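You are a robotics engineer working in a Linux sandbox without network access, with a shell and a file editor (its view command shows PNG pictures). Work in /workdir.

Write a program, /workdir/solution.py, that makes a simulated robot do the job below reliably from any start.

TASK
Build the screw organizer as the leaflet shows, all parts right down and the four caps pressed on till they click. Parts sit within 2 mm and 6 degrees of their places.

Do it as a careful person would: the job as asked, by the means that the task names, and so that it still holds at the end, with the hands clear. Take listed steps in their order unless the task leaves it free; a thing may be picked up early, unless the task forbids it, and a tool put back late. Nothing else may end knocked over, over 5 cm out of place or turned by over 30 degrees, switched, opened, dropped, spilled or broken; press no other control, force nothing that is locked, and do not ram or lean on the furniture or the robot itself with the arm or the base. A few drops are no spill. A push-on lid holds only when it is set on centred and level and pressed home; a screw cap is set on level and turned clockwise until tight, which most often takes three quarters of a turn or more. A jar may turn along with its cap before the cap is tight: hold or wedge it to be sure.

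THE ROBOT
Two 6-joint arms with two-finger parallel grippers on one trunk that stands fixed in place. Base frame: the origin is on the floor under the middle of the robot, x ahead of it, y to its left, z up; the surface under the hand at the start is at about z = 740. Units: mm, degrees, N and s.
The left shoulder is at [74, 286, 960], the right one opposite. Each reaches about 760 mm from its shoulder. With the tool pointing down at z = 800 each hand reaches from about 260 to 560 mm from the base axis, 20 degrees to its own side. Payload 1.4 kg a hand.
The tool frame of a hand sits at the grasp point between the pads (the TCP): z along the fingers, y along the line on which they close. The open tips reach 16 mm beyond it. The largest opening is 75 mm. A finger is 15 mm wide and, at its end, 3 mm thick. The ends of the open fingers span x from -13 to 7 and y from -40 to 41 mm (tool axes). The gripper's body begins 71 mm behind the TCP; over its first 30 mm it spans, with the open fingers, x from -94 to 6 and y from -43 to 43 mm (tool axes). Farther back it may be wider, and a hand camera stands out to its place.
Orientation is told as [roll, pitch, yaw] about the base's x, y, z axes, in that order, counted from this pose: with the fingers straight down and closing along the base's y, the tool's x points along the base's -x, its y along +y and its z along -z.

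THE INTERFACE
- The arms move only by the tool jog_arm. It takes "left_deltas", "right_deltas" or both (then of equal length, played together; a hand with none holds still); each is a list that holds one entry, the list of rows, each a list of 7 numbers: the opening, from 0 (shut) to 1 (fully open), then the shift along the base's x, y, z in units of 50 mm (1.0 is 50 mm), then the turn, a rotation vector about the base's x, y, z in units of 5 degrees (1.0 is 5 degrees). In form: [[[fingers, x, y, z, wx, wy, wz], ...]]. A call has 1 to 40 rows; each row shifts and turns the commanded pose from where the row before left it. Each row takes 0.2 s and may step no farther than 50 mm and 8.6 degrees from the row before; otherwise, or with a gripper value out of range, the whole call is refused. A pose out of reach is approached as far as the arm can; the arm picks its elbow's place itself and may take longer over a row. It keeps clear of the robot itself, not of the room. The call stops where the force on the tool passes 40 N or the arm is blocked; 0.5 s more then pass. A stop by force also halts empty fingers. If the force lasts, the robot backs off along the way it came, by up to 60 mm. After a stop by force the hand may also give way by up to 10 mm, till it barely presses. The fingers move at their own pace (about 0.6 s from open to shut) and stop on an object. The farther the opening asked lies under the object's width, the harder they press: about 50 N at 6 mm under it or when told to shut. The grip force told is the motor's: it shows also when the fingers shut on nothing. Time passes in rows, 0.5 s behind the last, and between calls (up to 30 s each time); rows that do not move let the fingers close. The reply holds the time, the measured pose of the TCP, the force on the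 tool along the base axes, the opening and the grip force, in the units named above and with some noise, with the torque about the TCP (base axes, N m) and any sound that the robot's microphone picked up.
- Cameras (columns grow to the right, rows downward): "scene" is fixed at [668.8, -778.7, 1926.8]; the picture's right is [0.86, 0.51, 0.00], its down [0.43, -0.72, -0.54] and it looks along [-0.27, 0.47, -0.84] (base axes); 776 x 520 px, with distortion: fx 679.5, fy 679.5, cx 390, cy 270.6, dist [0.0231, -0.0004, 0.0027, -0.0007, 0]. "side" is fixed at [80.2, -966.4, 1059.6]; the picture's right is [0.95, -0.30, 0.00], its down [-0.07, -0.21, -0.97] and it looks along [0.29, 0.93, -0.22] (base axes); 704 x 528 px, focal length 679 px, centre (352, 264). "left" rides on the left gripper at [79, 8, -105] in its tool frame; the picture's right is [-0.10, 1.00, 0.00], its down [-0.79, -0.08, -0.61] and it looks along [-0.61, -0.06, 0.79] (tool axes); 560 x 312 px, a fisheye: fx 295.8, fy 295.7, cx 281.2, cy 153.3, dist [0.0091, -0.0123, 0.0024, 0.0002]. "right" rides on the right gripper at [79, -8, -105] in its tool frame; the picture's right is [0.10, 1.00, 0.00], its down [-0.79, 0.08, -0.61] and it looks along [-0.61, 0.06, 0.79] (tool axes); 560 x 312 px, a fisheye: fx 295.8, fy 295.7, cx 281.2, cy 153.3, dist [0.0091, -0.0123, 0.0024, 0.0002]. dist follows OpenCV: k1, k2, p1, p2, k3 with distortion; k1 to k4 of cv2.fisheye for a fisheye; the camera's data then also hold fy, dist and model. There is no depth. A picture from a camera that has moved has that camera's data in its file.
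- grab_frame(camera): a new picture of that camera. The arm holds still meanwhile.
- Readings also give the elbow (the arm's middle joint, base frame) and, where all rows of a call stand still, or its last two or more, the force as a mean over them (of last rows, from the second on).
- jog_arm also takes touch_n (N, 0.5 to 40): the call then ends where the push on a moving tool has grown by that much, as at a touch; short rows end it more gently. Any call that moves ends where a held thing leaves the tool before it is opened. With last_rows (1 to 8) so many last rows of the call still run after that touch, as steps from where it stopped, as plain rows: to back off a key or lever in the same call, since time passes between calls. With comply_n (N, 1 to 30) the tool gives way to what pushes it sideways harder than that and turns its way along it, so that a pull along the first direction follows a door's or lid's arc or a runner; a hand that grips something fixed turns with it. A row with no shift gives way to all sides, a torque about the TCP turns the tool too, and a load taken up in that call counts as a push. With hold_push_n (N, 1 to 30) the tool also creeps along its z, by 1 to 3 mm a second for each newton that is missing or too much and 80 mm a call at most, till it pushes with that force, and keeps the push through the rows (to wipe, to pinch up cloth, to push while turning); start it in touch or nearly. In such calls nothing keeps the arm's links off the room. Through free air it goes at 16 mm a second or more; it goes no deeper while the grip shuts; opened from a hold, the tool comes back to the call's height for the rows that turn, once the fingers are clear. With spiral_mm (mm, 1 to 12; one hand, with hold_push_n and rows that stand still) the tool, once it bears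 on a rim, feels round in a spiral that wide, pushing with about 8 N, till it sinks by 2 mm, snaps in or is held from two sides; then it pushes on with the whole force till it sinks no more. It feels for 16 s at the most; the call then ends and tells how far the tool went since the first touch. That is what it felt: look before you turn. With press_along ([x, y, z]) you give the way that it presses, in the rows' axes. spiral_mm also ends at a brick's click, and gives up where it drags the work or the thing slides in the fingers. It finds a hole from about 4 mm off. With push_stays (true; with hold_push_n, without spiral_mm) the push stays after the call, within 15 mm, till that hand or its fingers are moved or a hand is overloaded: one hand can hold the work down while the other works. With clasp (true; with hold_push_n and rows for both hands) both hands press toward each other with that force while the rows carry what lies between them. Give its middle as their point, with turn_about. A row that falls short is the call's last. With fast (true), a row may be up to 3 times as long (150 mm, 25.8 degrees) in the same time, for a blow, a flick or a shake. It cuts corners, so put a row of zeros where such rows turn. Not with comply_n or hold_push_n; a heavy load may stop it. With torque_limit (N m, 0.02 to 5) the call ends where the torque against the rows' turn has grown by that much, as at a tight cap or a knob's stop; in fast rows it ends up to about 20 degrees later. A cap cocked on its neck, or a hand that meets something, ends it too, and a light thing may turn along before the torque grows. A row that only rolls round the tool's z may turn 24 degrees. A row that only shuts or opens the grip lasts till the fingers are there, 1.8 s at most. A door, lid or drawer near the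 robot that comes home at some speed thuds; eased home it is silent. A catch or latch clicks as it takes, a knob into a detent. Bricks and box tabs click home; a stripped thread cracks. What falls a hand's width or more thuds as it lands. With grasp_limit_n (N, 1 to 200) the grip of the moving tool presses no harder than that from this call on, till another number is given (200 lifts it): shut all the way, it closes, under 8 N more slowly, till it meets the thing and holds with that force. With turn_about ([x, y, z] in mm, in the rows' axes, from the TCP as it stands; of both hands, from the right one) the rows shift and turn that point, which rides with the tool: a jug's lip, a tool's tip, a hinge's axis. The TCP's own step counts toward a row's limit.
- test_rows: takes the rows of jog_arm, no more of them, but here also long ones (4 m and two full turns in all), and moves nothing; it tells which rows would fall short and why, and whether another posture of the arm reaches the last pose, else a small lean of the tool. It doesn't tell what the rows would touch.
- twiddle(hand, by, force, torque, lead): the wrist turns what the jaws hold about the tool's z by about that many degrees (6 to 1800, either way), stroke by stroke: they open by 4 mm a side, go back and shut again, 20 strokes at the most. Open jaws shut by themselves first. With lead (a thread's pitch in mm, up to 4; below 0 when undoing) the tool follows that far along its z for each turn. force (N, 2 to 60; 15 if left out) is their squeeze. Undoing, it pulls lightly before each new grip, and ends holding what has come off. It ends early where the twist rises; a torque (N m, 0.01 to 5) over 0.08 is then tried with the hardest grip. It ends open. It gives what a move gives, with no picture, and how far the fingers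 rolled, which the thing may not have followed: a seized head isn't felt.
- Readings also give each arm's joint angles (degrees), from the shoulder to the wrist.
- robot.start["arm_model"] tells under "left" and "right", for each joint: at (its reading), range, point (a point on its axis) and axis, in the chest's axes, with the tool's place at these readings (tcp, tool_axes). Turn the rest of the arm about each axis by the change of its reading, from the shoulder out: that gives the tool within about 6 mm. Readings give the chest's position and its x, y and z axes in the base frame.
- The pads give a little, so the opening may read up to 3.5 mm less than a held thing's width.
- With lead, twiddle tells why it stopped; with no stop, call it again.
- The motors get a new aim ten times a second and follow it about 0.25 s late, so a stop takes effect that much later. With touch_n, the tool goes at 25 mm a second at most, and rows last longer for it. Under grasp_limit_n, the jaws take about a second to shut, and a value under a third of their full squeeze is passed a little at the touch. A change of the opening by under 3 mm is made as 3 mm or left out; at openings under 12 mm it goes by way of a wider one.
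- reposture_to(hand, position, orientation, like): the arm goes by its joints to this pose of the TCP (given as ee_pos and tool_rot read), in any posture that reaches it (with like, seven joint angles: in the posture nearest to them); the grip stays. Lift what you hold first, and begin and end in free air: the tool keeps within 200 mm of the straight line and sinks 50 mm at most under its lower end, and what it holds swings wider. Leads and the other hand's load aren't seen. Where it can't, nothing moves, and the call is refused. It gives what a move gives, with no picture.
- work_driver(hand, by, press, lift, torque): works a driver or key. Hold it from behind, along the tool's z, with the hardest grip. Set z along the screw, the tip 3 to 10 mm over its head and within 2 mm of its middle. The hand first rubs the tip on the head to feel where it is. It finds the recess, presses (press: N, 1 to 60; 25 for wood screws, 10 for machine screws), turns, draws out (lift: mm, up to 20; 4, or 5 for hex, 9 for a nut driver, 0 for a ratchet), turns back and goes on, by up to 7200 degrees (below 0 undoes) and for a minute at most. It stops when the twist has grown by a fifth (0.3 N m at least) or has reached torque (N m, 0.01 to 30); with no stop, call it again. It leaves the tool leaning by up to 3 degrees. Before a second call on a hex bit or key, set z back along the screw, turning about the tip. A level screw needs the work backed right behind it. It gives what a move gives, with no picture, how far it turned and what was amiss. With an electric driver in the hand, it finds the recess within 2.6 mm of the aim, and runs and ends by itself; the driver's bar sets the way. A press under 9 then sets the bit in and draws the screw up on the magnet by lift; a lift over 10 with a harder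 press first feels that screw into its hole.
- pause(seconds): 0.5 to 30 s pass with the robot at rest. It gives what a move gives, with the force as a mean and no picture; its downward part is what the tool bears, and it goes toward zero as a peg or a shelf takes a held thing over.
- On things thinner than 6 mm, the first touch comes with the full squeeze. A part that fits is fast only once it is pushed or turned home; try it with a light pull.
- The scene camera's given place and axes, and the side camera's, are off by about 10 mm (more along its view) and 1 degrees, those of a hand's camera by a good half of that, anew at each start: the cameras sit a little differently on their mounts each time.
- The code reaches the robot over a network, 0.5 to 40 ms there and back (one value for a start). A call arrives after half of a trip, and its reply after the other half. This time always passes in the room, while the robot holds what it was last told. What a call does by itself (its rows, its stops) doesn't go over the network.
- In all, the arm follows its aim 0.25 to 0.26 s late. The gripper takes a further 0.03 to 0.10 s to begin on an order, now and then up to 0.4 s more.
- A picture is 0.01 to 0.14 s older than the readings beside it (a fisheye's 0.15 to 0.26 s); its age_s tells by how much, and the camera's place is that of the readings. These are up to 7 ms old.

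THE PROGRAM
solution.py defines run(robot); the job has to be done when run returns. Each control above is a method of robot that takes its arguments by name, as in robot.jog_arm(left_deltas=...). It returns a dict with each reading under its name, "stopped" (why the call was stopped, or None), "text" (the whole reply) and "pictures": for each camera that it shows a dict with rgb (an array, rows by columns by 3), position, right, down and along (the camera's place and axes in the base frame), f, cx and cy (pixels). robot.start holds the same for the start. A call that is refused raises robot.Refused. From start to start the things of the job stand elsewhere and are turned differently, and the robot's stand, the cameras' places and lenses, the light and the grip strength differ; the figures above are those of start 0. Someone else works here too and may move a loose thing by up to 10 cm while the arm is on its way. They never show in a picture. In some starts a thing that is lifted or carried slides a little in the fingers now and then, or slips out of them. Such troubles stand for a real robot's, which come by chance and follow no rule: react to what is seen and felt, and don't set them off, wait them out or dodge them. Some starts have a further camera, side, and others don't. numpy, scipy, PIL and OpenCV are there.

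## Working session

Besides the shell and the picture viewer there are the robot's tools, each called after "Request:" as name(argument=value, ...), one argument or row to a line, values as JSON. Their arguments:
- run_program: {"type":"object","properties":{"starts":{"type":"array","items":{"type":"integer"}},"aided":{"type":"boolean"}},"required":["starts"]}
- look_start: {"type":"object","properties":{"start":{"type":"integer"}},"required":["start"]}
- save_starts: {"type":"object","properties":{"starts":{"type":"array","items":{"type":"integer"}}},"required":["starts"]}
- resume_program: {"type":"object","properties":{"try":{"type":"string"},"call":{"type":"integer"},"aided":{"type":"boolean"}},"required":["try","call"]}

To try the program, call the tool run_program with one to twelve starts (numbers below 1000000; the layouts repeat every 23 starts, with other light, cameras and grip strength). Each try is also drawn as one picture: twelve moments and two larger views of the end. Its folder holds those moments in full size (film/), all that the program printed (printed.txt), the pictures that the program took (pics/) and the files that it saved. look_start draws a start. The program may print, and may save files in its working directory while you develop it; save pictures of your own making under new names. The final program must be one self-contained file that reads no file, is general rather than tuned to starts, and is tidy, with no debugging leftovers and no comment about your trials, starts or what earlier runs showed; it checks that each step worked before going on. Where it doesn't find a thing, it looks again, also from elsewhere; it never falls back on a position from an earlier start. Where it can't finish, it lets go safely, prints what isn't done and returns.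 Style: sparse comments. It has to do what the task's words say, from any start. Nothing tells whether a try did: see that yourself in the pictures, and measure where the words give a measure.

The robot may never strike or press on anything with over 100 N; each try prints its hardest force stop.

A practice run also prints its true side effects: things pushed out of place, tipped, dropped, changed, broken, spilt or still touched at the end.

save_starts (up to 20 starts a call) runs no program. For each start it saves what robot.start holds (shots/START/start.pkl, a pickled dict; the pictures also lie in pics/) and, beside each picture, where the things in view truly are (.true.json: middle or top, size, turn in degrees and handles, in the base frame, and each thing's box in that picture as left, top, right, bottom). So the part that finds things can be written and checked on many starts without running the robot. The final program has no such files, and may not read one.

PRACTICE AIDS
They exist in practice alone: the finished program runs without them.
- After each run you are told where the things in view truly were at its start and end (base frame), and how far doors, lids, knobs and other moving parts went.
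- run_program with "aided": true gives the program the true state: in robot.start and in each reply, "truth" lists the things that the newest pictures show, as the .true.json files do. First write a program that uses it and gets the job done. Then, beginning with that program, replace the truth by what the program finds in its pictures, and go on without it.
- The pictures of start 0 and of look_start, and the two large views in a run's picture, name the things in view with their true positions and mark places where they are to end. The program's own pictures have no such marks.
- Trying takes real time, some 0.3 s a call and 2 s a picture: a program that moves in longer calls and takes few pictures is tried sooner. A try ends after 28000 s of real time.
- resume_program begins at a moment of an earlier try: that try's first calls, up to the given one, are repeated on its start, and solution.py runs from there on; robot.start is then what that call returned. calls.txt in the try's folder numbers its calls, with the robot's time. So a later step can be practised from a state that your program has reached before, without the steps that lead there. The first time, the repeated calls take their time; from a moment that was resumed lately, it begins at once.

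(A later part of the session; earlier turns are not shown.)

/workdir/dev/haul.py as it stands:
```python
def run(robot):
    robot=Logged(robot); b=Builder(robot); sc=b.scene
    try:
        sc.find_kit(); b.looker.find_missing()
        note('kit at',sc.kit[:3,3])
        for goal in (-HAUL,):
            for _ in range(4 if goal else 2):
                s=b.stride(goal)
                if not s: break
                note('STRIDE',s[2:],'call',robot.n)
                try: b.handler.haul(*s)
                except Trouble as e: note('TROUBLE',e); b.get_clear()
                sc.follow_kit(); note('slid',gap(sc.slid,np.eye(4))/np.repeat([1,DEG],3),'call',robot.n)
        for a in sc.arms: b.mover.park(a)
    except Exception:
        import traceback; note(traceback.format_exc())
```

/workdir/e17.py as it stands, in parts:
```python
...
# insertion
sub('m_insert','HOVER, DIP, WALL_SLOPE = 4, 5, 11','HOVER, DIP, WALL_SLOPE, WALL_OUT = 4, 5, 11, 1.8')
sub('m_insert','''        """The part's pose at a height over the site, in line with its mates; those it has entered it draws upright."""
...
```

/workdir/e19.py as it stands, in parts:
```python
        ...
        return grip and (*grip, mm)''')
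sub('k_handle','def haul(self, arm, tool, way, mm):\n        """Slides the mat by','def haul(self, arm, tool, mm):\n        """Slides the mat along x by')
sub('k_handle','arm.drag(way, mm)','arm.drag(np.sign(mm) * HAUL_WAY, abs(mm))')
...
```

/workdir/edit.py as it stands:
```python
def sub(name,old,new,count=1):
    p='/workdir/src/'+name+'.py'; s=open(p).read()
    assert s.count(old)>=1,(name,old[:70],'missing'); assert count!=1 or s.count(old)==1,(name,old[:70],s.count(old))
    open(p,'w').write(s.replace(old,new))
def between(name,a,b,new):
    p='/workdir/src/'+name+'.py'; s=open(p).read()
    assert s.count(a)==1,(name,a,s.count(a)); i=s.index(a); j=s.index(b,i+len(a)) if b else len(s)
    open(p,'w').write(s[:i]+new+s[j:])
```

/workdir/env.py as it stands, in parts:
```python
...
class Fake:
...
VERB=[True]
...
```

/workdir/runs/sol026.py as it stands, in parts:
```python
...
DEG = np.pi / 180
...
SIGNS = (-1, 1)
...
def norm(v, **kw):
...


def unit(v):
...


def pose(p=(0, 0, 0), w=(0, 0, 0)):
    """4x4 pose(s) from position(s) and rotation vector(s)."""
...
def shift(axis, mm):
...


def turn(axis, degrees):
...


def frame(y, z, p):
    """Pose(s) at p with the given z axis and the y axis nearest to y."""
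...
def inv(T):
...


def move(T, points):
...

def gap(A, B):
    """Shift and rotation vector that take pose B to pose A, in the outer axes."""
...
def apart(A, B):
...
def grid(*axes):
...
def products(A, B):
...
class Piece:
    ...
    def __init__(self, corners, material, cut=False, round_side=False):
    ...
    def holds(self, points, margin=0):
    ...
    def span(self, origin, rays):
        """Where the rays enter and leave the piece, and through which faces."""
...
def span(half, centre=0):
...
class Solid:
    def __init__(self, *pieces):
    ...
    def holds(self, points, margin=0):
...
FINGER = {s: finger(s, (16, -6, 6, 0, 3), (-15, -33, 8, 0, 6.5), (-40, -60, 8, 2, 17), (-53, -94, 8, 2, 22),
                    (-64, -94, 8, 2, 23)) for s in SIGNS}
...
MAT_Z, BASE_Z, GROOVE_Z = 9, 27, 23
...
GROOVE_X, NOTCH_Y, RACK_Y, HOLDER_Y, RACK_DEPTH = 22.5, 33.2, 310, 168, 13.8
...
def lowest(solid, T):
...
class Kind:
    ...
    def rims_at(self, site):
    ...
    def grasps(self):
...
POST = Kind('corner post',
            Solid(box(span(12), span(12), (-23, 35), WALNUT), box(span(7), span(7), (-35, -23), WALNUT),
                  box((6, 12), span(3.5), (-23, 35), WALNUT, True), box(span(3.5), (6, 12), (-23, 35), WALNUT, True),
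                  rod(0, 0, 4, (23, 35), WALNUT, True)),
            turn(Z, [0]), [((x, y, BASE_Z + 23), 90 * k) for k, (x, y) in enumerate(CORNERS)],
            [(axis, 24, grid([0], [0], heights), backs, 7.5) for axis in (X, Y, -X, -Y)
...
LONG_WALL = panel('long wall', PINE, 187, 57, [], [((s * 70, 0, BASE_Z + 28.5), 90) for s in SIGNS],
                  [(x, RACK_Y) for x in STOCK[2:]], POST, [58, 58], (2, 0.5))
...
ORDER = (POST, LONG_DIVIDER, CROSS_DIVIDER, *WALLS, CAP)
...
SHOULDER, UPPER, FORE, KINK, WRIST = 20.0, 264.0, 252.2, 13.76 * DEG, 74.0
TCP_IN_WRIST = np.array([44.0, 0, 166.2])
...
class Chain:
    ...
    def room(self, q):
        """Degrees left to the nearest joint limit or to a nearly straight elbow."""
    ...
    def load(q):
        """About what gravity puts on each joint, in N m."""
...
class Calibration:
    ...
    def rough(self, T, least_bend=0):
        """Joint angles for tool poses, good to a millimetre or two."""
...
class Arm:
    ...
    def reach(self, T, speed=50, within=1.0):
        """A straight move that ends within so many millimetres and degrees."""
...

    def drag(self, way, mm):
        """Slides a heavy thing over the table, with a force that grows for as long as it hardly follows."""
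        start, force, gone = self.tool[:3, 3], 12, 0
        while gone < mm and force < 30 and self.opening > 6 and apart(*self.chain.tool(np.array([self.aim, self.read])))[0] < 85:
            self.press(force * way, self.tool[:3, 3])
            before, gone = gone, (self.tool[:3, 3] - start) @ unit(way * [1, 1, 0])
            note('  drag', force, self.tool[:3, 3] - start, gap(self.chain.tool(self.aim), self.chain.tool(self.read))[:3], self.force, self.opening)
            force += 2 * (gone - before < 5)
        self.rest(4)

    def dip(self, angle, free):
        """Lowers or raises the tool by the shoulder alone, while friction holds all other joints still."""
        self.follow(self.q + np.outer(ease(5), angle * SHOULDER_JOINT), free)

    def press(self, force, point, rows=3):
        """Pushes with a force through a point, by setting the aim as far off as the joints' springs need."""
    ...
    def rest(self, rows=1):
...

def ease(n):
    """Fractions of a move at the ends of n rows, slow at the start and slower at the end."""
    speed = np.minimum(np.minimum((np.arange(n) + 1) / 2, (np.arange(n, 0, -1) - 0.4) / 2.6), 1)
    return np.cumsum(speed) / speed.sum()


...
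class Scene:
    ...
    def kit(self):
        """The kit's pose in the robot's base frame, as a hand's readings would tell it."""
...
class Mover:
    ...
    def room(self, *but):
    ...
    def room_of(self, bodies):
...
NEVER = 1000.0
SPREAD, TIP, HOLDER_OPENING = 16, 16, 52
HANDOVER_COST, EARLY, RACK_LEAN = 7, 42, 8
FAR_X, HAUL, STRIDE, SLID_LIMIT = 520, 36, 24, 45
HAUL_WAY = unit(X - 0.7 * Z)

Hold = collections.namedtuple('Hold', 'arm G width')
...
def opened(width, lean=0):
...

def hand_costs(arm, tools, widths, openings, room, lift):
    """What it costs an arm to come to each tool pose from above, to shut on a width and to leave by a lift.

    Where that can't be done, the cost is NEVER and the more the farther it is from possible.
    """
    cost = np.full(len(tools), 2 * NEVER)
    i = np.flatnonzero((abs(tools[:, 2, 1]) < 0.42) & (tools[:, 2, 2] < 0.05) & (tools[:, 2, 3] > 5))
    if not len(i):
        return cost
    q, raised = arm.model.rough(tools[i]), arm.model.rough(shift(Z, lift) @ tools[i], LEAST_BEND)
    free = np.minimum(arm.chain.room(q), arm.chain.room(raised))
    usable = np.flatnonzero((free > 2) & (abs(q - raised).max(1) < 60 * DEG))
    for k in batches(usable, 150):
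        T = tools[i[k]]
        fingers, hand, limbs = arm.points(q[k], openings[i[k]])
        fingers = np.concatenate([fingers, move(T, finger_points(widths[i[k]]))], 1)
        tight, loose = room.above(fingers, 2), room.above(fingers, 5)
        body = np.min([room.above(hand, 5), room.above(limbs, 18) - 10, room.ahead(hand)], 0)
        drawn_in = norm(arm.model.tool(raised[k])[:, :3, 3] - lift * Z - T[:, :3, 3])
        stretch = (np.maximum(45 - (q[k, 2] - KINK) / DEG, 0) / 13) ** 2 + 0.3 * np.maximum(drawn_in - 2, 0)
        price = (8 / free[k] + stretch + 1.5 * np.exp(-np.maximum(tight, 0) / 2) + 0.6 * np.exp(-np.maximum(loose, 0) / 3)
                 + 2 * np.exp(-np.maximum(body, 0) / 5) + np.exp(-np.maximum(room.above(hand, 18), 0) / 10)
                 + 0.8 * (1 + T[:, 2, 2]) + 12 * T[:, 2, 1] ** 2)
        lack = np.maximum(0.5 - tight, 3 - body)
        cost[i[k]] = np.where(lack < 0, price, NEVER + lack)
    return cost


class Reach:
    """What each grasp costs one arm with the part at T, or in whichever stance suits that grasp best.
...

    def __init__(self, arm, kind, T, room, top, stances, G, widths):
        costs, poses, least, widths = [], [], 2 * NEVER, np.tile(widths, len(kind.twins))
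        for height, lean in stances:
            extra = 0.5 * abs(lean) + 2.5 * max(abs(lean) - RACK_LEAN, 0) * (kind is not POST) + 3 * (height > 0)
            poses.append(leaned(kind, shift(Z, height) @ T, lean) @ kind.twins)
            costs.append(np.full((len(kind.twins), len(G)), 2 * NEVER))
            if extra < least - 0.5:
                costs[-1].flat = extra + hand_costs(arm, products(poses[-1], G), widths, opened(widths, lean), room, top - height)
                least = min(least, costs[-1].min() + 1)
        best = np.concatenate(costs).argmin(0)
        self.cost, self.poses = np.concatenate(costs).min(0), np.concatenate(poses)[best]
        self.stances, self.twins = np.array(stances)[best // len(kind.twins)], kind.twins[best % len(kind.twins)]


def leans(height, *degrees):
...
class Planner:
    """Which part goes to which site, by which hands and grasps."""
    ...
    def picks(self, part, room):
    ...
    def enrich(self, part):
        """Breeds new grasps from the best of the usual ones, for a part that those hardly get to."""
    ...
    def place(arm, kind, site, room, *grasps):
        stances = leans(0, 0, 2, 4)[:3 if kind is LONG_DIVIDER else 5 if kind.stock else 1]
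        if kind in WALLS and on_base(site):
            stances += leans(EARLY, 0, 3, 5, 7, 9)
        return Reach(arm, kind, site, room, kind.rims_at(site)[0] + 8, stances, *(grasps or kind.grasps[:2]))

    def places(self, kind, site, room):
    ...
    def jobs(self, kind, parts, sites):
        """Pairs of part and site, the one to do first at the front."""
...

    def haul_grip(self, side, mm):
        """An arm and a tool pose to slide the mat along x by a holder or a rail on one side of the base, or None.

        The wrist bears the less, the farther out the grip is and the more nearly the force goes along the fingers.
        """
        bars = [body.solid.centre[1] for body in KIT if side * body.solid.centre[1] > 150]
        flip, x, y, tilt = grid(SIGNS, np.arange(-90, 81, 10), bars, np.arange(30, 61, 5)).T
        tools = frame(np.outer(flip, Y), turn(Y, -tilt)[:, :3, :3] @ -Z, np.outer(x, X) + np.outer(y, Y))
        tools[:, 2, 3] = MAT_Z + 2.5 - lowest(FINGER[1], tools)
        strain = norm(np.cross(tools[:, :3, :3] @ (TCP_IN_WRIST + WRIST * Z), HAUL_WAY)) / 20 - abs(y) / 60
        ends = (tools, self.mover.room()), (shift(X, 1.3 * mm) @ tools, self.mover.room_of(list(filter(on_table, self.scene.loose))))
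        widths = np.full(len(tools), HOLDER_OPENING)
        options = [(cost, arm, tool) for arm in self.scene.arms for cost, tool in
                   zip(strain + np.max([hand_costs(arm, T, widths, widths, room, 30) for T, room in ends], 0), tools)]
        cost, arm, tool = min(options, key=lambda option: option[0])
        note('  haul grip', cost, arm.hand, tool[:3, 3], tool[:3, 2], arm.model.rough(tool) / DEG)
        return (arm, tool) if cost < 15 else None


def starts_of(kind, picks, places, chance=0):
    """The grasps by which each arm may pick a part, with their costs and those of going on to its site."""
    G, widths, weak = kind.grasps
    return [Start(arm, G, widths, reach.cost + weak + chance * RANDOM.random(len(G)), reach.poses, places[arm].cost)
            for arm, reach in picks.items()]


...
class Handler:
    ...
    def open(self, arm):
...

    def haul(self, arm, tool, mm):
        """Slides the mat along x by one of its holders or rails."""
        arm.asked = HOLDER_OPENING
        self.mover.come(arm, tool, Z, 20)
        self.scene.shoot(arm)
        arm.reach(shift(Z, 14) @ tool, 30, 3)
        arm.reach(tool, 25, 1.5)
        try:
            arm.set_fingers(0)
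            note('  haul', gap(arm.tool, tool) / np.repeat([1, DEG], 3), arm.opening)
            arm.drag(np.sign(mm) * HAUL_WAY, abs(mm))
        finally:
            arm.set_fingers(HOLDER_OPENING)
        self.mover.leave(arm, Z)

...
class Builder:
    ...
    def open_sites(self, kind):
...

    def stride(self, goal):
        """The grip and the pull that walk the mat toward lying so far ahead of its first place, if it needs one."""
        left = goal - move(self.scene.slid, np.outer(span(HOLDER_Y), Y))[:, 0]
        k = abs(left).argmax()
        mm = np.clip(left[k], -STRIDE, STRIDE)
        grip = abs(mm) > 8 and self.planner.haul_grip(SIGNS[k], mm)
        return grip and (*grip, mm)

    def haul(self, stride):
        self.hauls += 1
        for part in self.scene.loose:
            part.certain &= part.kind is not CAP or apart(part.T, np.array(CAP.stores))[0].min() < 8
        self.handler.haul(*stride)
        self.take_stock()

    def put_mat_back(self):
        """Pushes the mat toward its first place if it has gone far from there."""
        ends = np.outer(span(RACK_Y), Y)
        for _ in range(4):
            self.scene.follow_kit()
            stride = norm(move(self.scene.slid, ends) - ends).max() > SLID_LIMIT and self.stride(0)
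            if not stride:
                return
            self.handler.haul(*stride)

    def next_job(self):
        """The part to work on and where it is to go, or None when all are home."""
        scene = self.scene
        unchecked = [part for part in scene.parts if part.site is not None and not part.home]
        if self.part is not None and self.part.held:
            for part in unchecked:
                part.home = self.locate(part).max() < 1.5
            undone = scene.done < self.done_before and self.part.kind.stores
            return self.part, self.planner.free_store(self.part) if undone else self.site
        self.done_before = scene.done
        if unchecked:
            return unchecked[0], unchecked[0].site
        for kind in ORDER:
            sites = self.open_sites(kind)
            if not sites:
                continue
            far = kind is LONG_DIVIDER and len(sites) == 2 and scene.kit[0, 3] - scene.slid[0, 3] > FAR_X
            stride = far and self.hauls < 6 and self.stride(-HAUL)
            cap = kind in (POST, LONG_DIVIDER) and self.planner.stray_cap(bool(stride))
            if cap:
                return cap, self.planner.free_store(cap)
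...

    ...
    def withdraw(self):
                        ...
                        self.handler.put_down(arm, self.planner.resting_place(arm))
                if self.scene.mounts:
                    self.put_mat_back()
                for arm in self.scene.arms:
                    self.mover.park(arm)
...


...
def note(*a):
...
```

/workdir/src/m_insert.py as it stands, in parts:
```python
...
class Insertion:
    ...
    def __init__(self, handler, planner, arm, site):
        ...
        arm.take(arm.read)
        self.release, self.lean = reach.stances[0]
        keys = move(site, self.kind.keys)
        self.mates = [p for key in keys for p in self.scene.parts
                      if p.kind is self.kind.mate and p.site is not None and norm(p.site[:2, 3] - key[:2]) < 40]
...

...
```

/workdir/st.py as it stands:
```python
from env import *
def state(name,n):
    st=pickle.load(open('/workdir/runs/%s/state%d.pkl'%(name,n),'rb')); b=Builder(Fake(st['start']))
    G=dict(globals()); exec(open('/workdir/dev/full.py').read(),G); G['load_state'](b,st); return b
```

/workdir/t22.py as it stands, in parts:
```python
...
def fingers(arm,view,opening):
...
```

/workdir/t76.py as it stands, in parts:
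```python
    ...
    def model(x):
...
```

```bash
cd /workdir && cat > e20.py <<'E'
from edit import *
sub('h_plan','''HANDOVER_COST, EARLY, RACK_LEAN = 7, 42, 8
FAR_X, HAUL, STRIDE, SLID_LIMIT = 520, 36, 24, 45
HAUL_WAY = unit(X - 0.7 * Z)
''','''HANDOVER_COST, EARLY, RACK_LEAN, SLOT_LEAN = 7, 42, 8, 3.5
FAR_X, HAUL, STRIDE = 520, 42, 28
''')
sub('h_plan','''def hand_costs(arm, tools, widths, openings, room, lift):
    """What it costs an arm to come to each tool pose from above, to shut on a width and to leave by a lift.

    Where that can't be done, the cost is NEVER and the more the farther it is from possible.
''','''def hand_costs(arm, tools, widths, openings, room, lift, aiming=False):
    """What it costs an arm to come to each tool pose from above, to shut on a width and to leave by a lift.

    Where that can't be done, the cost is NEVER and the more the farther it is from possible. For aiming a part
    at a gap, the elbow is to be well bent at the lifted pose, as a nearly straight arm wavers.
''')
sub('h_plan','''        stretch = (np.maximum(45 - (q[k, 2] - KINK) / DEG, 0) / 13) ** 2 + 0.3 * np.maximum(drawn_in - 2, 0)
''','''        straight = np.maximum(45 - ((raised if aiming else q)[k, 2] - KINK) / DEG, 0)
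        stretch = (straight / (10 if aiming else 13)) ** 2 + (3 if aiming else 0.3) * np.maximum(drawn_in - 2, 0)
''')
sub('h_plan','''    def __init__(self, arm, kind, T, room, top, stances, G, widths):
        costs, poses, least, widths = [], [], 2 * NEVER, np.tile(widths, len(kind.twins))
        for height, lean in stances:
            extra = 0.5 * abs(lean) + 2.5 * max(abs(lean) - RACK_LEAN, 0) * (kind is not POST) + 3 * (height > 0)
''','''    def __init__(self, arm, kind, T, room, top, stances, G, widths, aiming=False):
        costs, poses, least, widths = [], [], 2 * NEVER, np.tile(widths, len(kind.twins))
        for height, lean in stances:
            forced = max(abs(lean) - (SLOT_LEAN if aiming else RACK_LEAN), 0) * (kind is not POST)
            extra = 0.5 * abs(lean) + 2.5 * forced + 2 * (height > 0)
''')
sub('h_plan','''                costs[-1].flat = extra + hand_costs(arm, products(poses[-1], G), widths, opened(widths, lean), room, top - height)
''','''                tools = products(poses[-1], G)
                costs[-1].flat = extra + hand_costs(arm, tools, widths, opened(widths, lean), room, top - height, aiming)
''')
sub('h_plan','''            stances += leans(EARLY, 0, 3, 5, 7, 9)
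        return Reach(arm, kind, site, room, kind.rims_at(site)[0] + 8, stances, *(grasps or kind.grasps[:2]))
''','''            stances += leans(EARLY, 0, 2, 3.5, 5, 7)
        return Reach(arm, kind, site, room, kind.rims_at(site)[0] + 8, stances, *(grasps or kind.grasps[:2]), True)
''')
between('h_plan','    def haul_grip(self, side, mm):','def starts_of','''    def haul_grip(self, y, step):
        """An arm and a tool pose to pull the mat a step by the holder at y, or None.

        The wrist bears the less, the more nearly the pull goes along the fingers.
        """
        flip, x, tilt = grid(SIGNS, np.arange(-90, 81, 10), np.arange(30, 61, 5)).T
        tools = frame(np.outer(flip, Y), turn(Y, -tilt)[:, :3, :3] @ -Z, np.outer(x, X) + y * Y)
        tools[:, 2, 3] = MAT_Z + 2.5 - lowest(FINGER[1], tools)
        strain = norm(np.cross(tools[:, :3, :3] @ (TCP_IN_WRIST + WRIST * Z), rising(step))) / 20
        ends = (tools, self.mover.room()), (pose(1.3 * step) @ tools, self.mover.room_of(list(filter(on_table, self.scene.loose))))
        widths = np.full(len(tools), HOLDER_OPENING)
        options = [(cost, arm, tool) for arm in self.scene.arms for cost, tool in
                   zip(strain + np.max([hand_costs(arm, T, widths, widths, room, 30) for T, room in ends], 0), tools)]
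        cost, arm, tool = min(options, key=lambda option: option[0])
        note('  haul grip', cost, arm.hand, tool[:3, 3], tool[:3, 2], arm.model.rough(tool) / DEG)
        return (arm, tool) if cost < 20 else None


''')
between('d_arm','    def drag(self, way, mm):','    def dip(','''    def drag(self, step):
        """Pulls a heavy thing a step over the table, with a force that grows for as long as it hardly follows."""
        start, force, gone, last = self.tool[:3, 3], 12, 0, 0
        while (gone + last / 2 < norm(step) + 1 and force < 30 and self.opening > 6
               and apart(*self.chain.tool(np.array([self.aim, self.read])))[0] < 85):
            self.press(force * rising(start + step + 15 * unit(step) - self.tool[:3, 3]), self.tool[:3, 3])
            last = (self.tool[:3, 3] - start) @ unit(step) - gone
            gone, force = gone + last, force + 2 * (last < 5)
            note('  drag', force, self.tool[:3, 3] - start, gap(self.chain.tool(self.aim), self.chain.tool(self.read))[:3], self.force, self.opening)
        self.rest(4)

''')
sub('d_arm','''def ease(n):''','''def rising(way):
    """The direction of a pull that goes a level way and takes some weight off the table."""
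    return unit(unit(way * [1, 1, 0]) + 0.7 * Z)


def ease(n):''')
sub('k_handle','''    def haul(self, arm, tool, mm):
        """Slides the mat along x by one of its holders or rails."""''','''    def haul(self, arm, tool, step):
        """Pulls the mat a step by one of its holders."""''')
sub('k_handle','arm.drag(np.sign(mm) * HAUL_WAY, abs(mm))','arm.drag(step)')
between('p_main','    def stride(self, goal):','    def haul(self, stride):','''    def stride(self):
        """The grip and the step that walk the mat on toward the robot, or None once it has come far enough."""
        slid, holders = self.scene.slid, np.outer(span(HOLDER_Y), Y)
        way = unit((slid @ inv(self.scene.kit))[:3, 3] * [1, 1, 0])
        left = holders + HAUL * way - move(slid, holders)
        k = np.argmax(left @ way)
        step = unit(left[k]) * min(norm(left[k]), STRIDE)
        grip = left[k] @ way > 7 and self.planner.haul_grip(holders[k, 1], step)
        return (*grip, step) if grip else None

''')
between('p_main','    def put_mat_back(self):','    def next_job','')
sub('p_main','self.hauls < 6 and self.stride(-HAUL)','self.hauls < 6 and self.stride()')
sub('p_main','''                if self.scene.mounts:
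                    self.put_mat_back()
''','')
E
PYTHONPATH=. python e20.py && sed -i 's/for goal in (-HAUL,):/for goal in (1,):/; s/b.stride(goal)/b.stride()/' dev/haul.py && python lint.py; grep -n "RACK_Y" src/*.py | head; cat t38.py | head -30
```

```text
unused STEPS
attrs never stored ['G', 'HALF', 'SPOTS', 'equations', 'flush', 'format_exc', 'getcwd', 'grab_frame', 'jog_arm', 'neighbors', 'onward', 'process_time', 'reposture_to', 'setter', 'simplices', 'suppress', 'time', 'widths']
attrs never read ['flat', 't']
src/b_models.py:39:GROOVE_X, NOTCH_Y, RACK_Y, HOLDER_Y, RACK_DEPTH = 22.5, 33.2, 310, 168, 13.8
src/b_models.py:56:        for y in (RACK_Y + s * 45, -RACK_Y + s * 54):
src/b_models.py:145:                     [((s * GROOVE_X, 0, GROOVE_Z + 28), 90) for s in SIGNS], [(x, -RACK_Y) for x in STOCK[2:]],
src/b_models.py:148:                      [((0, s * NOTCH_Y, BASE_Z + 26), 0) for s in SIGNS], [(x, -RACK_Y) for x in STOCK[:2]],
src/b_models.py:151:                  [(x, RACK_Y) for x in STOCK[2:]], POST, [58, 58], (2, 0.5))
src/b_models.py:153:                   [(x, RACK_Y) for x in STOCK[:2]], POST, [58, 58], (2, 0.5))
from env import *
def world(s):
    sc=Scene(Fake(load(s))); K=kitT(s)
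    for a in sc.arms: a.model.kit=K; a.model.x[0]=0
    t=truth(s); posts=[p for p in sc.parts if p.kind is POST]; caps=[p for p in sc.parts if p.kind is CAP]
    for o in t:
        c=np.array(o['centre'])-K[:3,3]; yaw=o['yaw']
        if 'corner post' in o['name']:
            p=posts.pop(); p.T=pose(c)@turn(Z,yaw)@(np.eye(4) if c[2]>30 else turn(X,90*(1 if c[1]%2<1 else -1))@turn(Z,90*RANDOM.integers(4))); p.info=o
        if 'cap' in o['name']:
            p=caps.pop(); p.info=o
            p.T=pose(c)@turn(Z,yaw)@turn(Y,o['tilt'])@shift(Z,3)
            p.T=shift(Z,max(0,-lowest(CAP.solid,p.T)))@p.T
    sc.parts=[p for p in sc.parts if p.T is not None]
    return sc
if __name__=='__main__':
  for s in (map(int,sys.argv[1:]) if sys.argv[1:] else range(23)):
    sc=world(s); mv=Mover(sc); out=[]; t0=time.time()
    for kind in ORDER:
        parts=[p for p in sc.parts if p.kind is kind]; gc=kind.grasps[2]
        pick={(a,p):Reach(a,kind,p.T,mv.room(p),20,7).cost for a in sc.arms for p in parts}
        place={(a,k):Reach(a,kind,S,mv.room(*parts),kind.entry+8,4).cost for a in sc.arms for k,S in enumerate(kind.sites)}
        D=np.array([[min((pick[a,p]+place[a,k]+gc).min() for a in sc.arms) for k in range(len(kind.sites))] for p in parts])
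        best=min(itertools.permutations(range(len(kind.sites)),len(parts)),key=lambda pm:sum(min(D[i,k],50) for i,k in enumerate(pm)))
        txt=''
        for i,k in enumerate(best):
            p=parts[i]; f=lambda tab,x:''.join(a.hand[0] for a in sc.arms if tab[a,x].min()<NEVER) or '-'
            txt+=' %.1f'%D[i,k] if D[i,k]<NEVER else ' [%s>%s %s]'%(f(pick,p),f(place,k),getattr(p,'info',{}).get('tilt',''))
        for i,k in enumerate(best): parts[i].T=kind.sites[k]
        out.append(txt)
```

```bash
cd /workdir && cat > t104.py <<'E'
"""plans from the saved states of a run; SRC picks the sources"""
import os,sys,glob,re
from st import *
if len(sys.argv)>2:
    for f in sorted(glob.glob('/workdir/old/src_run026/*.py')): exec(compile(open(f).read(),f,'exec'))
    def state(name,n):
        st=pickle.load(open('/workdir/runs/%s/state%d.pkl'%(name,n),'rb')); b=Builder(Fake(st['start']))
        G=dict(globals()); exec(open('/workdir/dev/full.py').read(),G); G['load_state'](b,st); return b
note=lambda *a:None; VERB[0]=False
for d in sorted(glob.glob('/workdir/runs/026_start*')):
    if d[-3:] not in sys.argv[1].split(','): continue
    seen=set()
    for m in re.finditer(r'=== step (\d+) call (\d+)',open(d+'/dev.txt').read()):
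        done,n=int(m[1]),int(m[2])
        if done in seen or done==16: continue
        seen.add(done); b=state(d.split('/')[-1],n); sc=b.scene
        if any(p.held for p in sc.parts): continue
        kind=next(k for k in ORDER if b.open_sites(k)); loose=[p for p in sc.loose if p.kind is kind]
        for p in loose: b.planner.enrich(p)
        try:
            part,site=b.planner.jobs(kind,loose,b.open_sites(kind))[0]; holds,T=b.planner.holds(part,site)
        except Trouble as e: print(d[-3:],done,kind.name,e); continue
        h=holds[-1]; r=b.planner.place(h.arm,kind,site,b.mover.room(part),h.G[None],np.array([h.width])); t=r.poses[0]@h.G
        bend=(h.arm.model.rough(shift(Z,kind.rims[0]+8-r.stances[0][0])@t)[2]-KINK)/DEG
        print(d[-3:],'%2d %-13s'%(done,kind.name),site[:2,3],''.join(h.arm.hand[0] for h in holds),'cost %.1f'%r.cost[0],r.stances[0],'bend %.0f'%bend,'tilt %.0f'%np.degrees(np.arccos(-t[2,2])),flush=True)
E
S=139,142,145,148,153,154,157,158,160; (python t104.py $S > t104a.txt 2>&1 &  python t104.py $S old > t104b.txt 2>&1; wait); paste -d'|' t104b.txt <(cut -c21- t104a.txt) | sed 's/  */ /g' | awk -F'|' '{a=$1; sub(/.*bend /,"",a); b=$2; sub(/.*bend /,"",b); if (a+0<42 || b+0<42 || a!=b) print}' | cut -c1-170
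```

```text
Still running in the background as job /tmp/bash_jobs.1000/02048d947f5e (pid 13426).
```

```bash
cd /workdir; wc -l t104a.txt t104b.txt; tail -3 t104a.txt t104b.txt; ps aux | grep t104 | head
```

```text
  134 t104a.txt
  137 t104b.txt
  271 total
agent    13586  0.0  0.0   4320  2680 ?        S    23:57   0:00 grep t104tail: option used in invalid context -- 3
```

```bash
cd /workdir && sleep 20; paste -d'|' t104b.txt <(cut -c21- t104a.txt) | sed 's/  */ /g' | awk -F'|' '{a=$1; sub(/.*bend /,"",a); b=$2; sub(/.*bend /,"",b); if (a+0<38 || b+0<38 ) print}' | cut -c1-170
```

```text
139 7 cross divider [ 0. 33.2] r cost 0.8 [0 0] bend 34 tilt 23| [ 0. 33.2] r cost 0.6 [0 0] bend 48 tilt 30
139 8 long wall [70. 0.] l cost 4.1 [ 0 -4] bend 23 tilt 38| [70. 0.] l cost 4.1 [42. -2.] bend 39 tilt 38
142 0 corner post [ 70. 100.] l cost 1.3 [0 0] bend 36 tilt 45| [ 70. 100.] l cost 1.9 [0 0] bend 37 tilt 45
142 4 long divider [22.5 0. ] r cost 1.3 [0 0] bend 35 tilt 38| [22.5 0. ] r cost 1.3 [0 0] bend 38 tilt 38
142 8 long wall [70. 0.] l cost 4.2 [ 0 -4] bend 22 tilt 38| [70. 0.] l cost 4.3 [42. -2.] bend 38 tilt 38
145 0 corner post [ 70. -100.] r cost 1.4 [0 0] bend 33 tilt 23| [ 70. 100.] r cost 0.6 [0 0] bend 51 tilt 38
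145 1 corner post [ 70. 100.] lrl cost 7.0 [0 0] bend 19 tilt 68| [ 70. 100.] lrlr cost 0.7 [0 0] bend 84 tilt 60
145 4 long divider [22.5 0. ] r cost 2.5 [ 0 -2] bend 34 tilt 38| [22.5 0. ] r cost 3.2 [ 0 -2] bend 34 tilt 38
145 8 long wall [70. 0.] lr cost 3.8 [ 0 -4] bend 23 tilt 16| [70. 0.] lr cost 8.5 [42. -3.5] bend 26 tilt 4
148 4 long divider [22.5 0. ] r cost 2.3 [ 0 -2] bend 35 tilt 23| [22.5 0. ] r cost 2.5 [ 0 -2] bend 37 tilt 38
148 8 long wall [70. 0.] lr cost 3.5 [ 0 -4] bend 25 tilt 16| [70. 0.] lr cost 7.7 [42. -3.5] bend 29 tilt 4
153 0 corner post [ 70. -100.] l cost 1.7 [0 0] bend 34 tilt 61| [ 70. -100.] l cost 2.1 [0 0] bend 36 tilt 62
153 1 corner post [ 70. -100.] l cost 4.9 [0 0] bend 23 tilt 54| [ 70. -100.] l cost 6.8 [0 0] bend 24 tilt 55
153 4 long divider [22.5 0. ] r cost 1.3 [0 0] bend 35 tilt 38| [22.5 0. ] r cost 1.7 [0 0] bend 39 tilt 15
153 8 long wall [70. 0.] l cost 3.8 [ 0 -4] bend 24 tilt 38| [70. 0.] l cost 4.0 [42. 0.] bend 34 tilt 38
154 8 long wall [70. 0.] l cost 3.2 [0 0] bend 25 tilt 38| [70. 0.] lr cost 2.9 [42. 0.] bend 49 tilt 68
154 12 cap [ 70. 100.] r cost 2.6 [0 0] bend 30 tilt 46| [ 70. 100.] r cost 4.0 [0 0] bend 30 tilt 46
157 8 long wall [70. 0.] l cost 3.2 [ 0 -4] bend 30 tilt 38| [70. 0.] l cost 3.1 [42. 0.] bend 39 tilt 38
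158 4 long divider [22.5 0. ] r cost 3.6 [ 0 -2] bend 27 tilt 38| [22.5 0. ] r cost 4.9 [ 0 -2] bend 29 tilt 23
158 8 long wall [70. 0.] lr cost 6.4 [ 0 -4] bend 13 tilt 16| [70. 0.] lr cost 14.1 [42. -5.] bend 25 tilt 5
160 4 long divider [22.5 0. ] r cost 1.1 [0 0] bend 37 tilt 23| [22.5 0. ] r cost 1.4 [0 0] bend 37 tilt 23
160 8 long wall [70. 0.] lr cost 3.2 [ 0 -4] bend 29 tilt 38| [70. 0.] r cost 6.5 [42. -3.5] bend 32 tilt 53
160 9 long wall [-70. 0.] l cost 1.4 [0 0] bend 25 tilt 30| [-70. 0.] l cost 2.5 [ 0. -2.] bend 37 tilt 30
160 15 cap [ -70. -100.] r cost 0.6 [0 0] bend 78 tilt 0|
```

```bash
cd /workdir && pkill -f t104.py; cat > t105.py <<'E'
"""best stance per arm for the far long wall after a further shift of the kit"""
from st import *
VERB[0]=False
for name,n,dx,dy in [a.split(':') for a in sys.argv[1:]]:
    b=state('026_start'+name,int(n)); sc=b.scene; kind=LONG_WALL
    for a in sc.arms: a.model.kit=a.model.kit@pose([-float(dx),float(dy),0])
    print('##',name,'kit',sc.kit[:3,3])
    site=kind.sites[1]; walls=[p for p in sc.parts if p.kind is kind]; room=b.mover.room(*walls)
    G,widths,weak=kind.grasps
    for arm in sc.arms:
        r=b.planner.place(arm,kind,site,room); c=r.cost+weak
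        for st in np.unique(r.stances[c<c.min()+3],axis=0):
            k=np.flatnonzero((r.stances==st).all(1)); j=k[c[k].argmin()]; tool=r.poses[j]@G[j]; t=inv(site)@tool
            print(' ',arm.hand[0],st,'%.1f+%.1f'%(r.cost[j],weak[j]),'bend %.0f'%((arm.model.rough(shift(Z,66-st[0])@tool)[2]-KINK)/DEG),'x%.0f z%.0f t%.0f'%(t[0,3],t[2,3]-st[0],np.degrees(np.arctan2(t[0,2],-t[2,2]))),'u' if t[2,0]>0 else 'd')
    print('  picks',[{a.hand[0]:round(float((r.cost+weak).min()),1) for a,r in b.planner.picks(p,b.mover.room(p)).items()} for p in walls])
E
python t105.py 158:553:3:18 148:473:3:18 145:651:3:18 160:559:7:10
```

```text
## 158 kit [ 510.67 -207.24  735.  ]
  l [42.  -3.5] 8.9+1.3 bend 31 x78 z21 t-83 d
  l [42. -2.] 8.1+1.5 bend 31 x84 z20 t-83 d
  l [42.  0.] 7.4+1.7 bend 30 x89 z21 t-82 d
  r [ 0. -4.] 11.7+0.1 bend 20 x10 z26 t23 u
  r [42. -5.] 12.8+0.1 bend 27 x12 z20 t23 u
  r [42.  -3.5] 11.8+0.5 bend 21 x-48 z-21 t0 d
  picks [{'l': 0.8, 'r': 3.4}, {'l': 6.7, 'r': 23.0}]
## 148 kit [ 507.69 -199.23  740.95]
  l [42.  -3.5] 6.6+0.7 bend 33 x54 z22 t-75 d
  l [42. -2.] 5.9+0.8 bend 33 x60 z20 t-75 d
  l [42.  0.] 3.4+1.5 bend 46 x84 z20 t-83 d
  r [ 0. -4.] 7.1+0.1 bend 28 x10 z26 t15 u
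  r [42.  -3.5] 7.0+0.1 bend 30 x12 z20 t23 u
  picks [{'l': 0.5, 'r': 2.5}, {'l': 2.6, 'r': 20.5}]
## 145 kit [ 494.92 -206.7   734.49]
  l [42.  -3.5] 7.5+1.5 bend 33 x83 z20 t-75 d
  l [42. -2.] 6.7+1.8 bend 33 x91 z10 t-75 d
  l [42.  0.] 4.8+1.7 bend 38 x89 z21 t-82 d
  r [ 0. -4.] 7.7+0.1 bend 28 x12 z20 t15 u
  r [42.  -3.5] 7.6+0.1 bend 28 x12 z20 t23 u
  picks [{'l': 0.7, 'r': 2.5}, {'l': 4.7, 'r': 20.0}]
## 160 kit [ 496.4  -107.27  740.03]
  l [42. -2.] 4.5+1.5 bend 38 x84 z20 t-60 d
  l [42.  0.] 3.1+0.4 bend 48 x42 z22 t-75 d
  r [ 0. -4.] 5.2+0.8 bend 35 x-60 z20 t38 d
  r [ 0. -2.] 4.6+0.8 bend 30 x-60 z20 t45 d
  r [42.  -3.5] 5.0+0.1 bend 38 x-12 z20 t30 u
  r [42. -2.] 4.5+0.2 bend 37 x-28 z25 t45 u
  picks [{'l': 0.4, 'r': 6.9}, {'l': 2.7, 'r': 1046.8}]
```

```bash
cd /workdir && python - <<'E'
s=open('dev/full.py').read()
s=s.replace("""    if seq:
""","""    if seq and seq.endswith('!'):
        seq=seq[:-1]; plain=Planner.place
        def place(arm,kind,site,room,*grasps):
            r=plain(arm,kind,site,room,*grasps); r.cost=r.cost+12*(arm.hand=='right' and site is LONG_WALL.sites[1]); return r
        Planner.place=staticmethod(place)
    if seq:
""")
open('dev/full.py','w').write(s)
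from edit import *
sub('m_insert',"""        self.release, self.lean = reach.stances[0]
""","""        self.release, self.lean = reach.stances[0]
        note(' STANCE', self.kind.name, reach.stances[0], reach.cost[0].round(1), 'bend', np.round((arm.model.rough(shift(Z, self.kind.rims_at(site)[0] + 8 - self.release) @ reach.poses[0] @ inv(arm.grip) )[2] - KINK) / DEG))
""")
E
sed -n 8,22p src/m_insert.py | cut -c1-200; python -c "print([(s,s%23) for s in (168,171,181,191,194,204,183,176,177,180,162,166)])"
```

```text
class Insertion:
    """Sets the part that an arm holds into a site, watched by its own camera and the other hand's."""

    def __init__(self, handler, planner, arm, site):
        self.handler, self.scene, self.mover, self.arm, self.site = handler, handler.scene, handler.mover, arm, site
        self.part, self.kind = arm.part, arm.part.kind
        reach = planner.place(arm, self.kind, site, self.mover.room(), inv(squared(arm.grip, arm.planned))[None], np.array([arm.width]))
        arm.grip, arm.planned = arm.grip @ inv(reach.twins[0]), arm.planned @ inv(reach.twins[0])
        arm.take(arm.read)
        self.release, self.lean = reach.stances[0]
        note(' STANCE', self.kind.name, reach.stances[0], reach.cost[0].round(1), 'bend', np.round((arm.model.rough(shift(Z, self.kind.rims_at(site)[0] + 8 - self.release) @ reach.poses[0] @ inv(arm.g
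        keys = move(site, self.kind.keys)
        self.mates = [p for key in keys for p in self.scene.parts
                      if p.kind is self.kind.mate and p.site is not None and norm(p.site[:2, 3] - key[:2]) < 40]
        self.near = self.mates or [p for p in self.scene.parts if p.kind is self.kind is LONG_DIVIDER and p.home and on_base(site)]
[(168, 7), (171, 10), (181, 20), (191, 7), (194, 10), (204, 20), (183, 22), (176, 15), (177, 16), (180, 19), (162, 1), (166, 5)]
```

```bash
cd /workdir; ls; ls runs | tail -5; wc -l src/*; cat build.py; cat dev/full.py
```

```text
build.py
crops.py
dev
dev.txt
dev0.py
ds.py
ds014.pkl
ds015.pkl
ds017.pkl
e1.py
e10.py
e11.py
e12.py
e13.py
e14.py
e15.py
e16.py
e17.py
e18.py
e19.py
e2.py
e20.py
e3.py
e4.py
e5.py
e6.py
e7.py
e8.py
e9.py
edit.py
env.py
exp1.py
exp1fits.pkl
fits.pkl
jj.py
kitpar.py
lint.py
mem.txt
mounts.pkl
old
par.pkl
pics
pics.py
rec.py
rp.py
runs
seg.py
shots
solution.py
src
st.py
start0
strip.py
summ.py
t1.py
t10.py
t100.py
t101.py
t102.py
t103.py
t104.py
t104a.txt
t104b.txt
t105.py
t11.py
t12.py
t13.py
t14.py
t15.py
t16.py
t17.py
t18.py
t2.py
t20.py
t21.py
t22.py
t23.py
t24.py
t25.py
t26.py
t27.py
t28.py
t29.py
t3.py
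t30.py
t31.py
t32.py
t33.py
t34.py
t35.py
t36.py
t37.py
t38.py
t39.py
t4.py
t40.py
t41.py
t41_0.txt
t41_1.txt
t41_2.txt
t41_3.txt
t41_a.txt
t41_b.txt
t41a.txt
t41b.txt
t42.py
t43.py
t44.py
t45.py
t46.py
t47.py
t48.py
t49.py
t5.py
t50.py
t51.py
t52.py
t53.py
t54.py
t55.py
t56.py
t57.py
t58.py
t59.py
t6.py
t60.py
t61.py
t62.py
t63.py
t64.py
t65.py
t66.py
t7.py
t70.py
t71.py
t72.py
t73.npy
t73.py
t74.py
t75.npy
t75.py
t76.py
t8.py
t80.py
t81.py
t82.py
t83.py
t84.py
t85.py
t85.txt
t86.py
t87.py
t88.py
t89.py
t9.py
t90.py
t91.py
t92.py
t93.py
t94.py
t95.py
t96.py
t97.py
t97a.txt
t_rect.py
tools.py
v
sol021.py
sol023.py
sol024.py
sol025.py
sol026.py
   266 src/a_geom.py
   179 src/b_models.py
   333 src/c_vision.py
   411 src/d_arm.py
   191 src/e_scene.py
   173 src/f_find.py
   210 src/g_room.py
   314 src/h_plan.py
   113 src/j_look.py
   180 src/k_handle.py
   250 src/m_insert.py
   224 src/p_main.py
  2844 total
import sys,glob
src=''.join(open(f).read() for f in sorted(glob.glob('/workdir/src/*.py')))
opts=dict(RESUME=None,STEPS=60,MINUTES=70,PLANS={})
for extra in sys.argv[1:]:
    if ':' in extra:
        k,v=extra.split(':')
        for s in k.split(','): opts['PLANS'][int(s)]=v
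    elif '=' in extra: k,v=extra.split('='); opts[k]=int(v) if v.isdigit() else '/workdir/runs/'+v
    else: src+='\n\n'+open(f'/workdir/dev/{extra}.py').read()
src+='\n'+''.join(f'{k}={v!r}\n' for k,v in opts.items())
open('/workdir/solution.py','w').write(src)
compile(src,'solution.py','exec'); print(len(src.splitlines()),'lines')
import os, traceback
def save_state(b, robot, name):
    sc=b.scene
    def site(s,kind):
        return None if s is None else [k for k,t in enumerate(kind.sites+kind.stores) if t is s][0]
    st=dict(parts=[(p.T,site(p.site,p.kind),p.held,p.fails,p.certain,p.home,p.clicks_before) for p in sc.parts],mounts=sc.mounts,slid=sc.slid,start=robot.start,
            job=None if b.part is None else (sc.parts.index(b.part),site(b.site,b.part.kind)),
            arms=[(dict(x=a.model.x,P=a.model.P,kit=a.model.kit),{k:v for k,v in vars(a).items() if k not in('robot','chain','lens','model','part','other')},
                   None if a.part is None else sc.parts.index(a.part)) for a in sc.arms], n=robot.n,more=(b.hauls,b.done_before))
    pickle.dump(st,open(name,'wb'))
def load_state(b, st):
    sc=b.scene; sc.mounts=st['mounts']; sc.slid=st['slid']; b.hauls,b.done_before=st.get('more',(0,0))
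    for p,(T,k,p.held,p.fails,p.certain,p.home,p.clicks_before) in zip(sc.parts,st['parts']):
        p.T=T; p.site=None if k is None else (p.kind.sites+p.kind.stores)[k]
    if st['job']: b.part=sc.parts[st['job'][0]]; b.site=(b.part.kind.sites+b.part.kind.stores)[st['job'][1]]
    for a,(m,d,k) in zip(sc.arms,st['arms']):
        vars(a.model).update(m); vars(a).update(d); a.part=None if k is None else sc.parts[k]
def run(robot):
    robot=Logged(robot); st=None
    if RESUME:
        st=pickle.load(open(RESUME,'rb')); robot.start=st['start']; robot.n=st['n']
    b=Builder(robot); t0=_time.time(); robot.deadline=t0+60*MINUTES
    seq=PLANS.get(int(os.getcwd().split('start')[-1].split('_')[0])) if 'start' in os.getcwd() else globals().get('SEQ')
    if seq and seq.endswith('!'):
        seq=seq[:-1]; plain=Planner.place
        def place(arm,kind,site,room,*grasps):
            r=plain(arm,kind,site,room,*grasps); r.cost=r.cost+12*(arm.hand=='right' and site is LONG_WALL.sites[1]); return r
        Planner.place=staticmethod(place)
    if seq:
        full=b.open_sites; seq=[(ORDER['plxwsc'.index(g[0])],[int(c) for c in g[1:]]) for g in seq.split()]
        def staged(kind):
            for k,idx in seq:
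                left=[s for s in full(k) if any(s is k.sites[i] for i in idx)]
                if left: return left if k is kind else []
            return []
        b.open_sites=staged
    def mark(word):
        save_state(b,robot,'state%d.pkl'%robot.n)
        note('===',word,sum(p.home for p in b.scene.parts),'call',robot.n,'t',getattr(robot,'t',0),'real %.0f cpu %.0f'%(_time.time()-t0,_time.process_time()))
    step=b.step
    def logged_step():
        mark('step'); return step()
    b.step=logged_step
    try:
        if st: load_state(b,st)
        b.build(); b.withdraw()
    except TimeUp: note('time is up')
    except Exception: note(traceback.format_exc()); print(traceback.format_exc()[-300:])
    finally:
        mark('end'); print('home',sum(p.home for p in b.scene.parts)); robot.dump()
```

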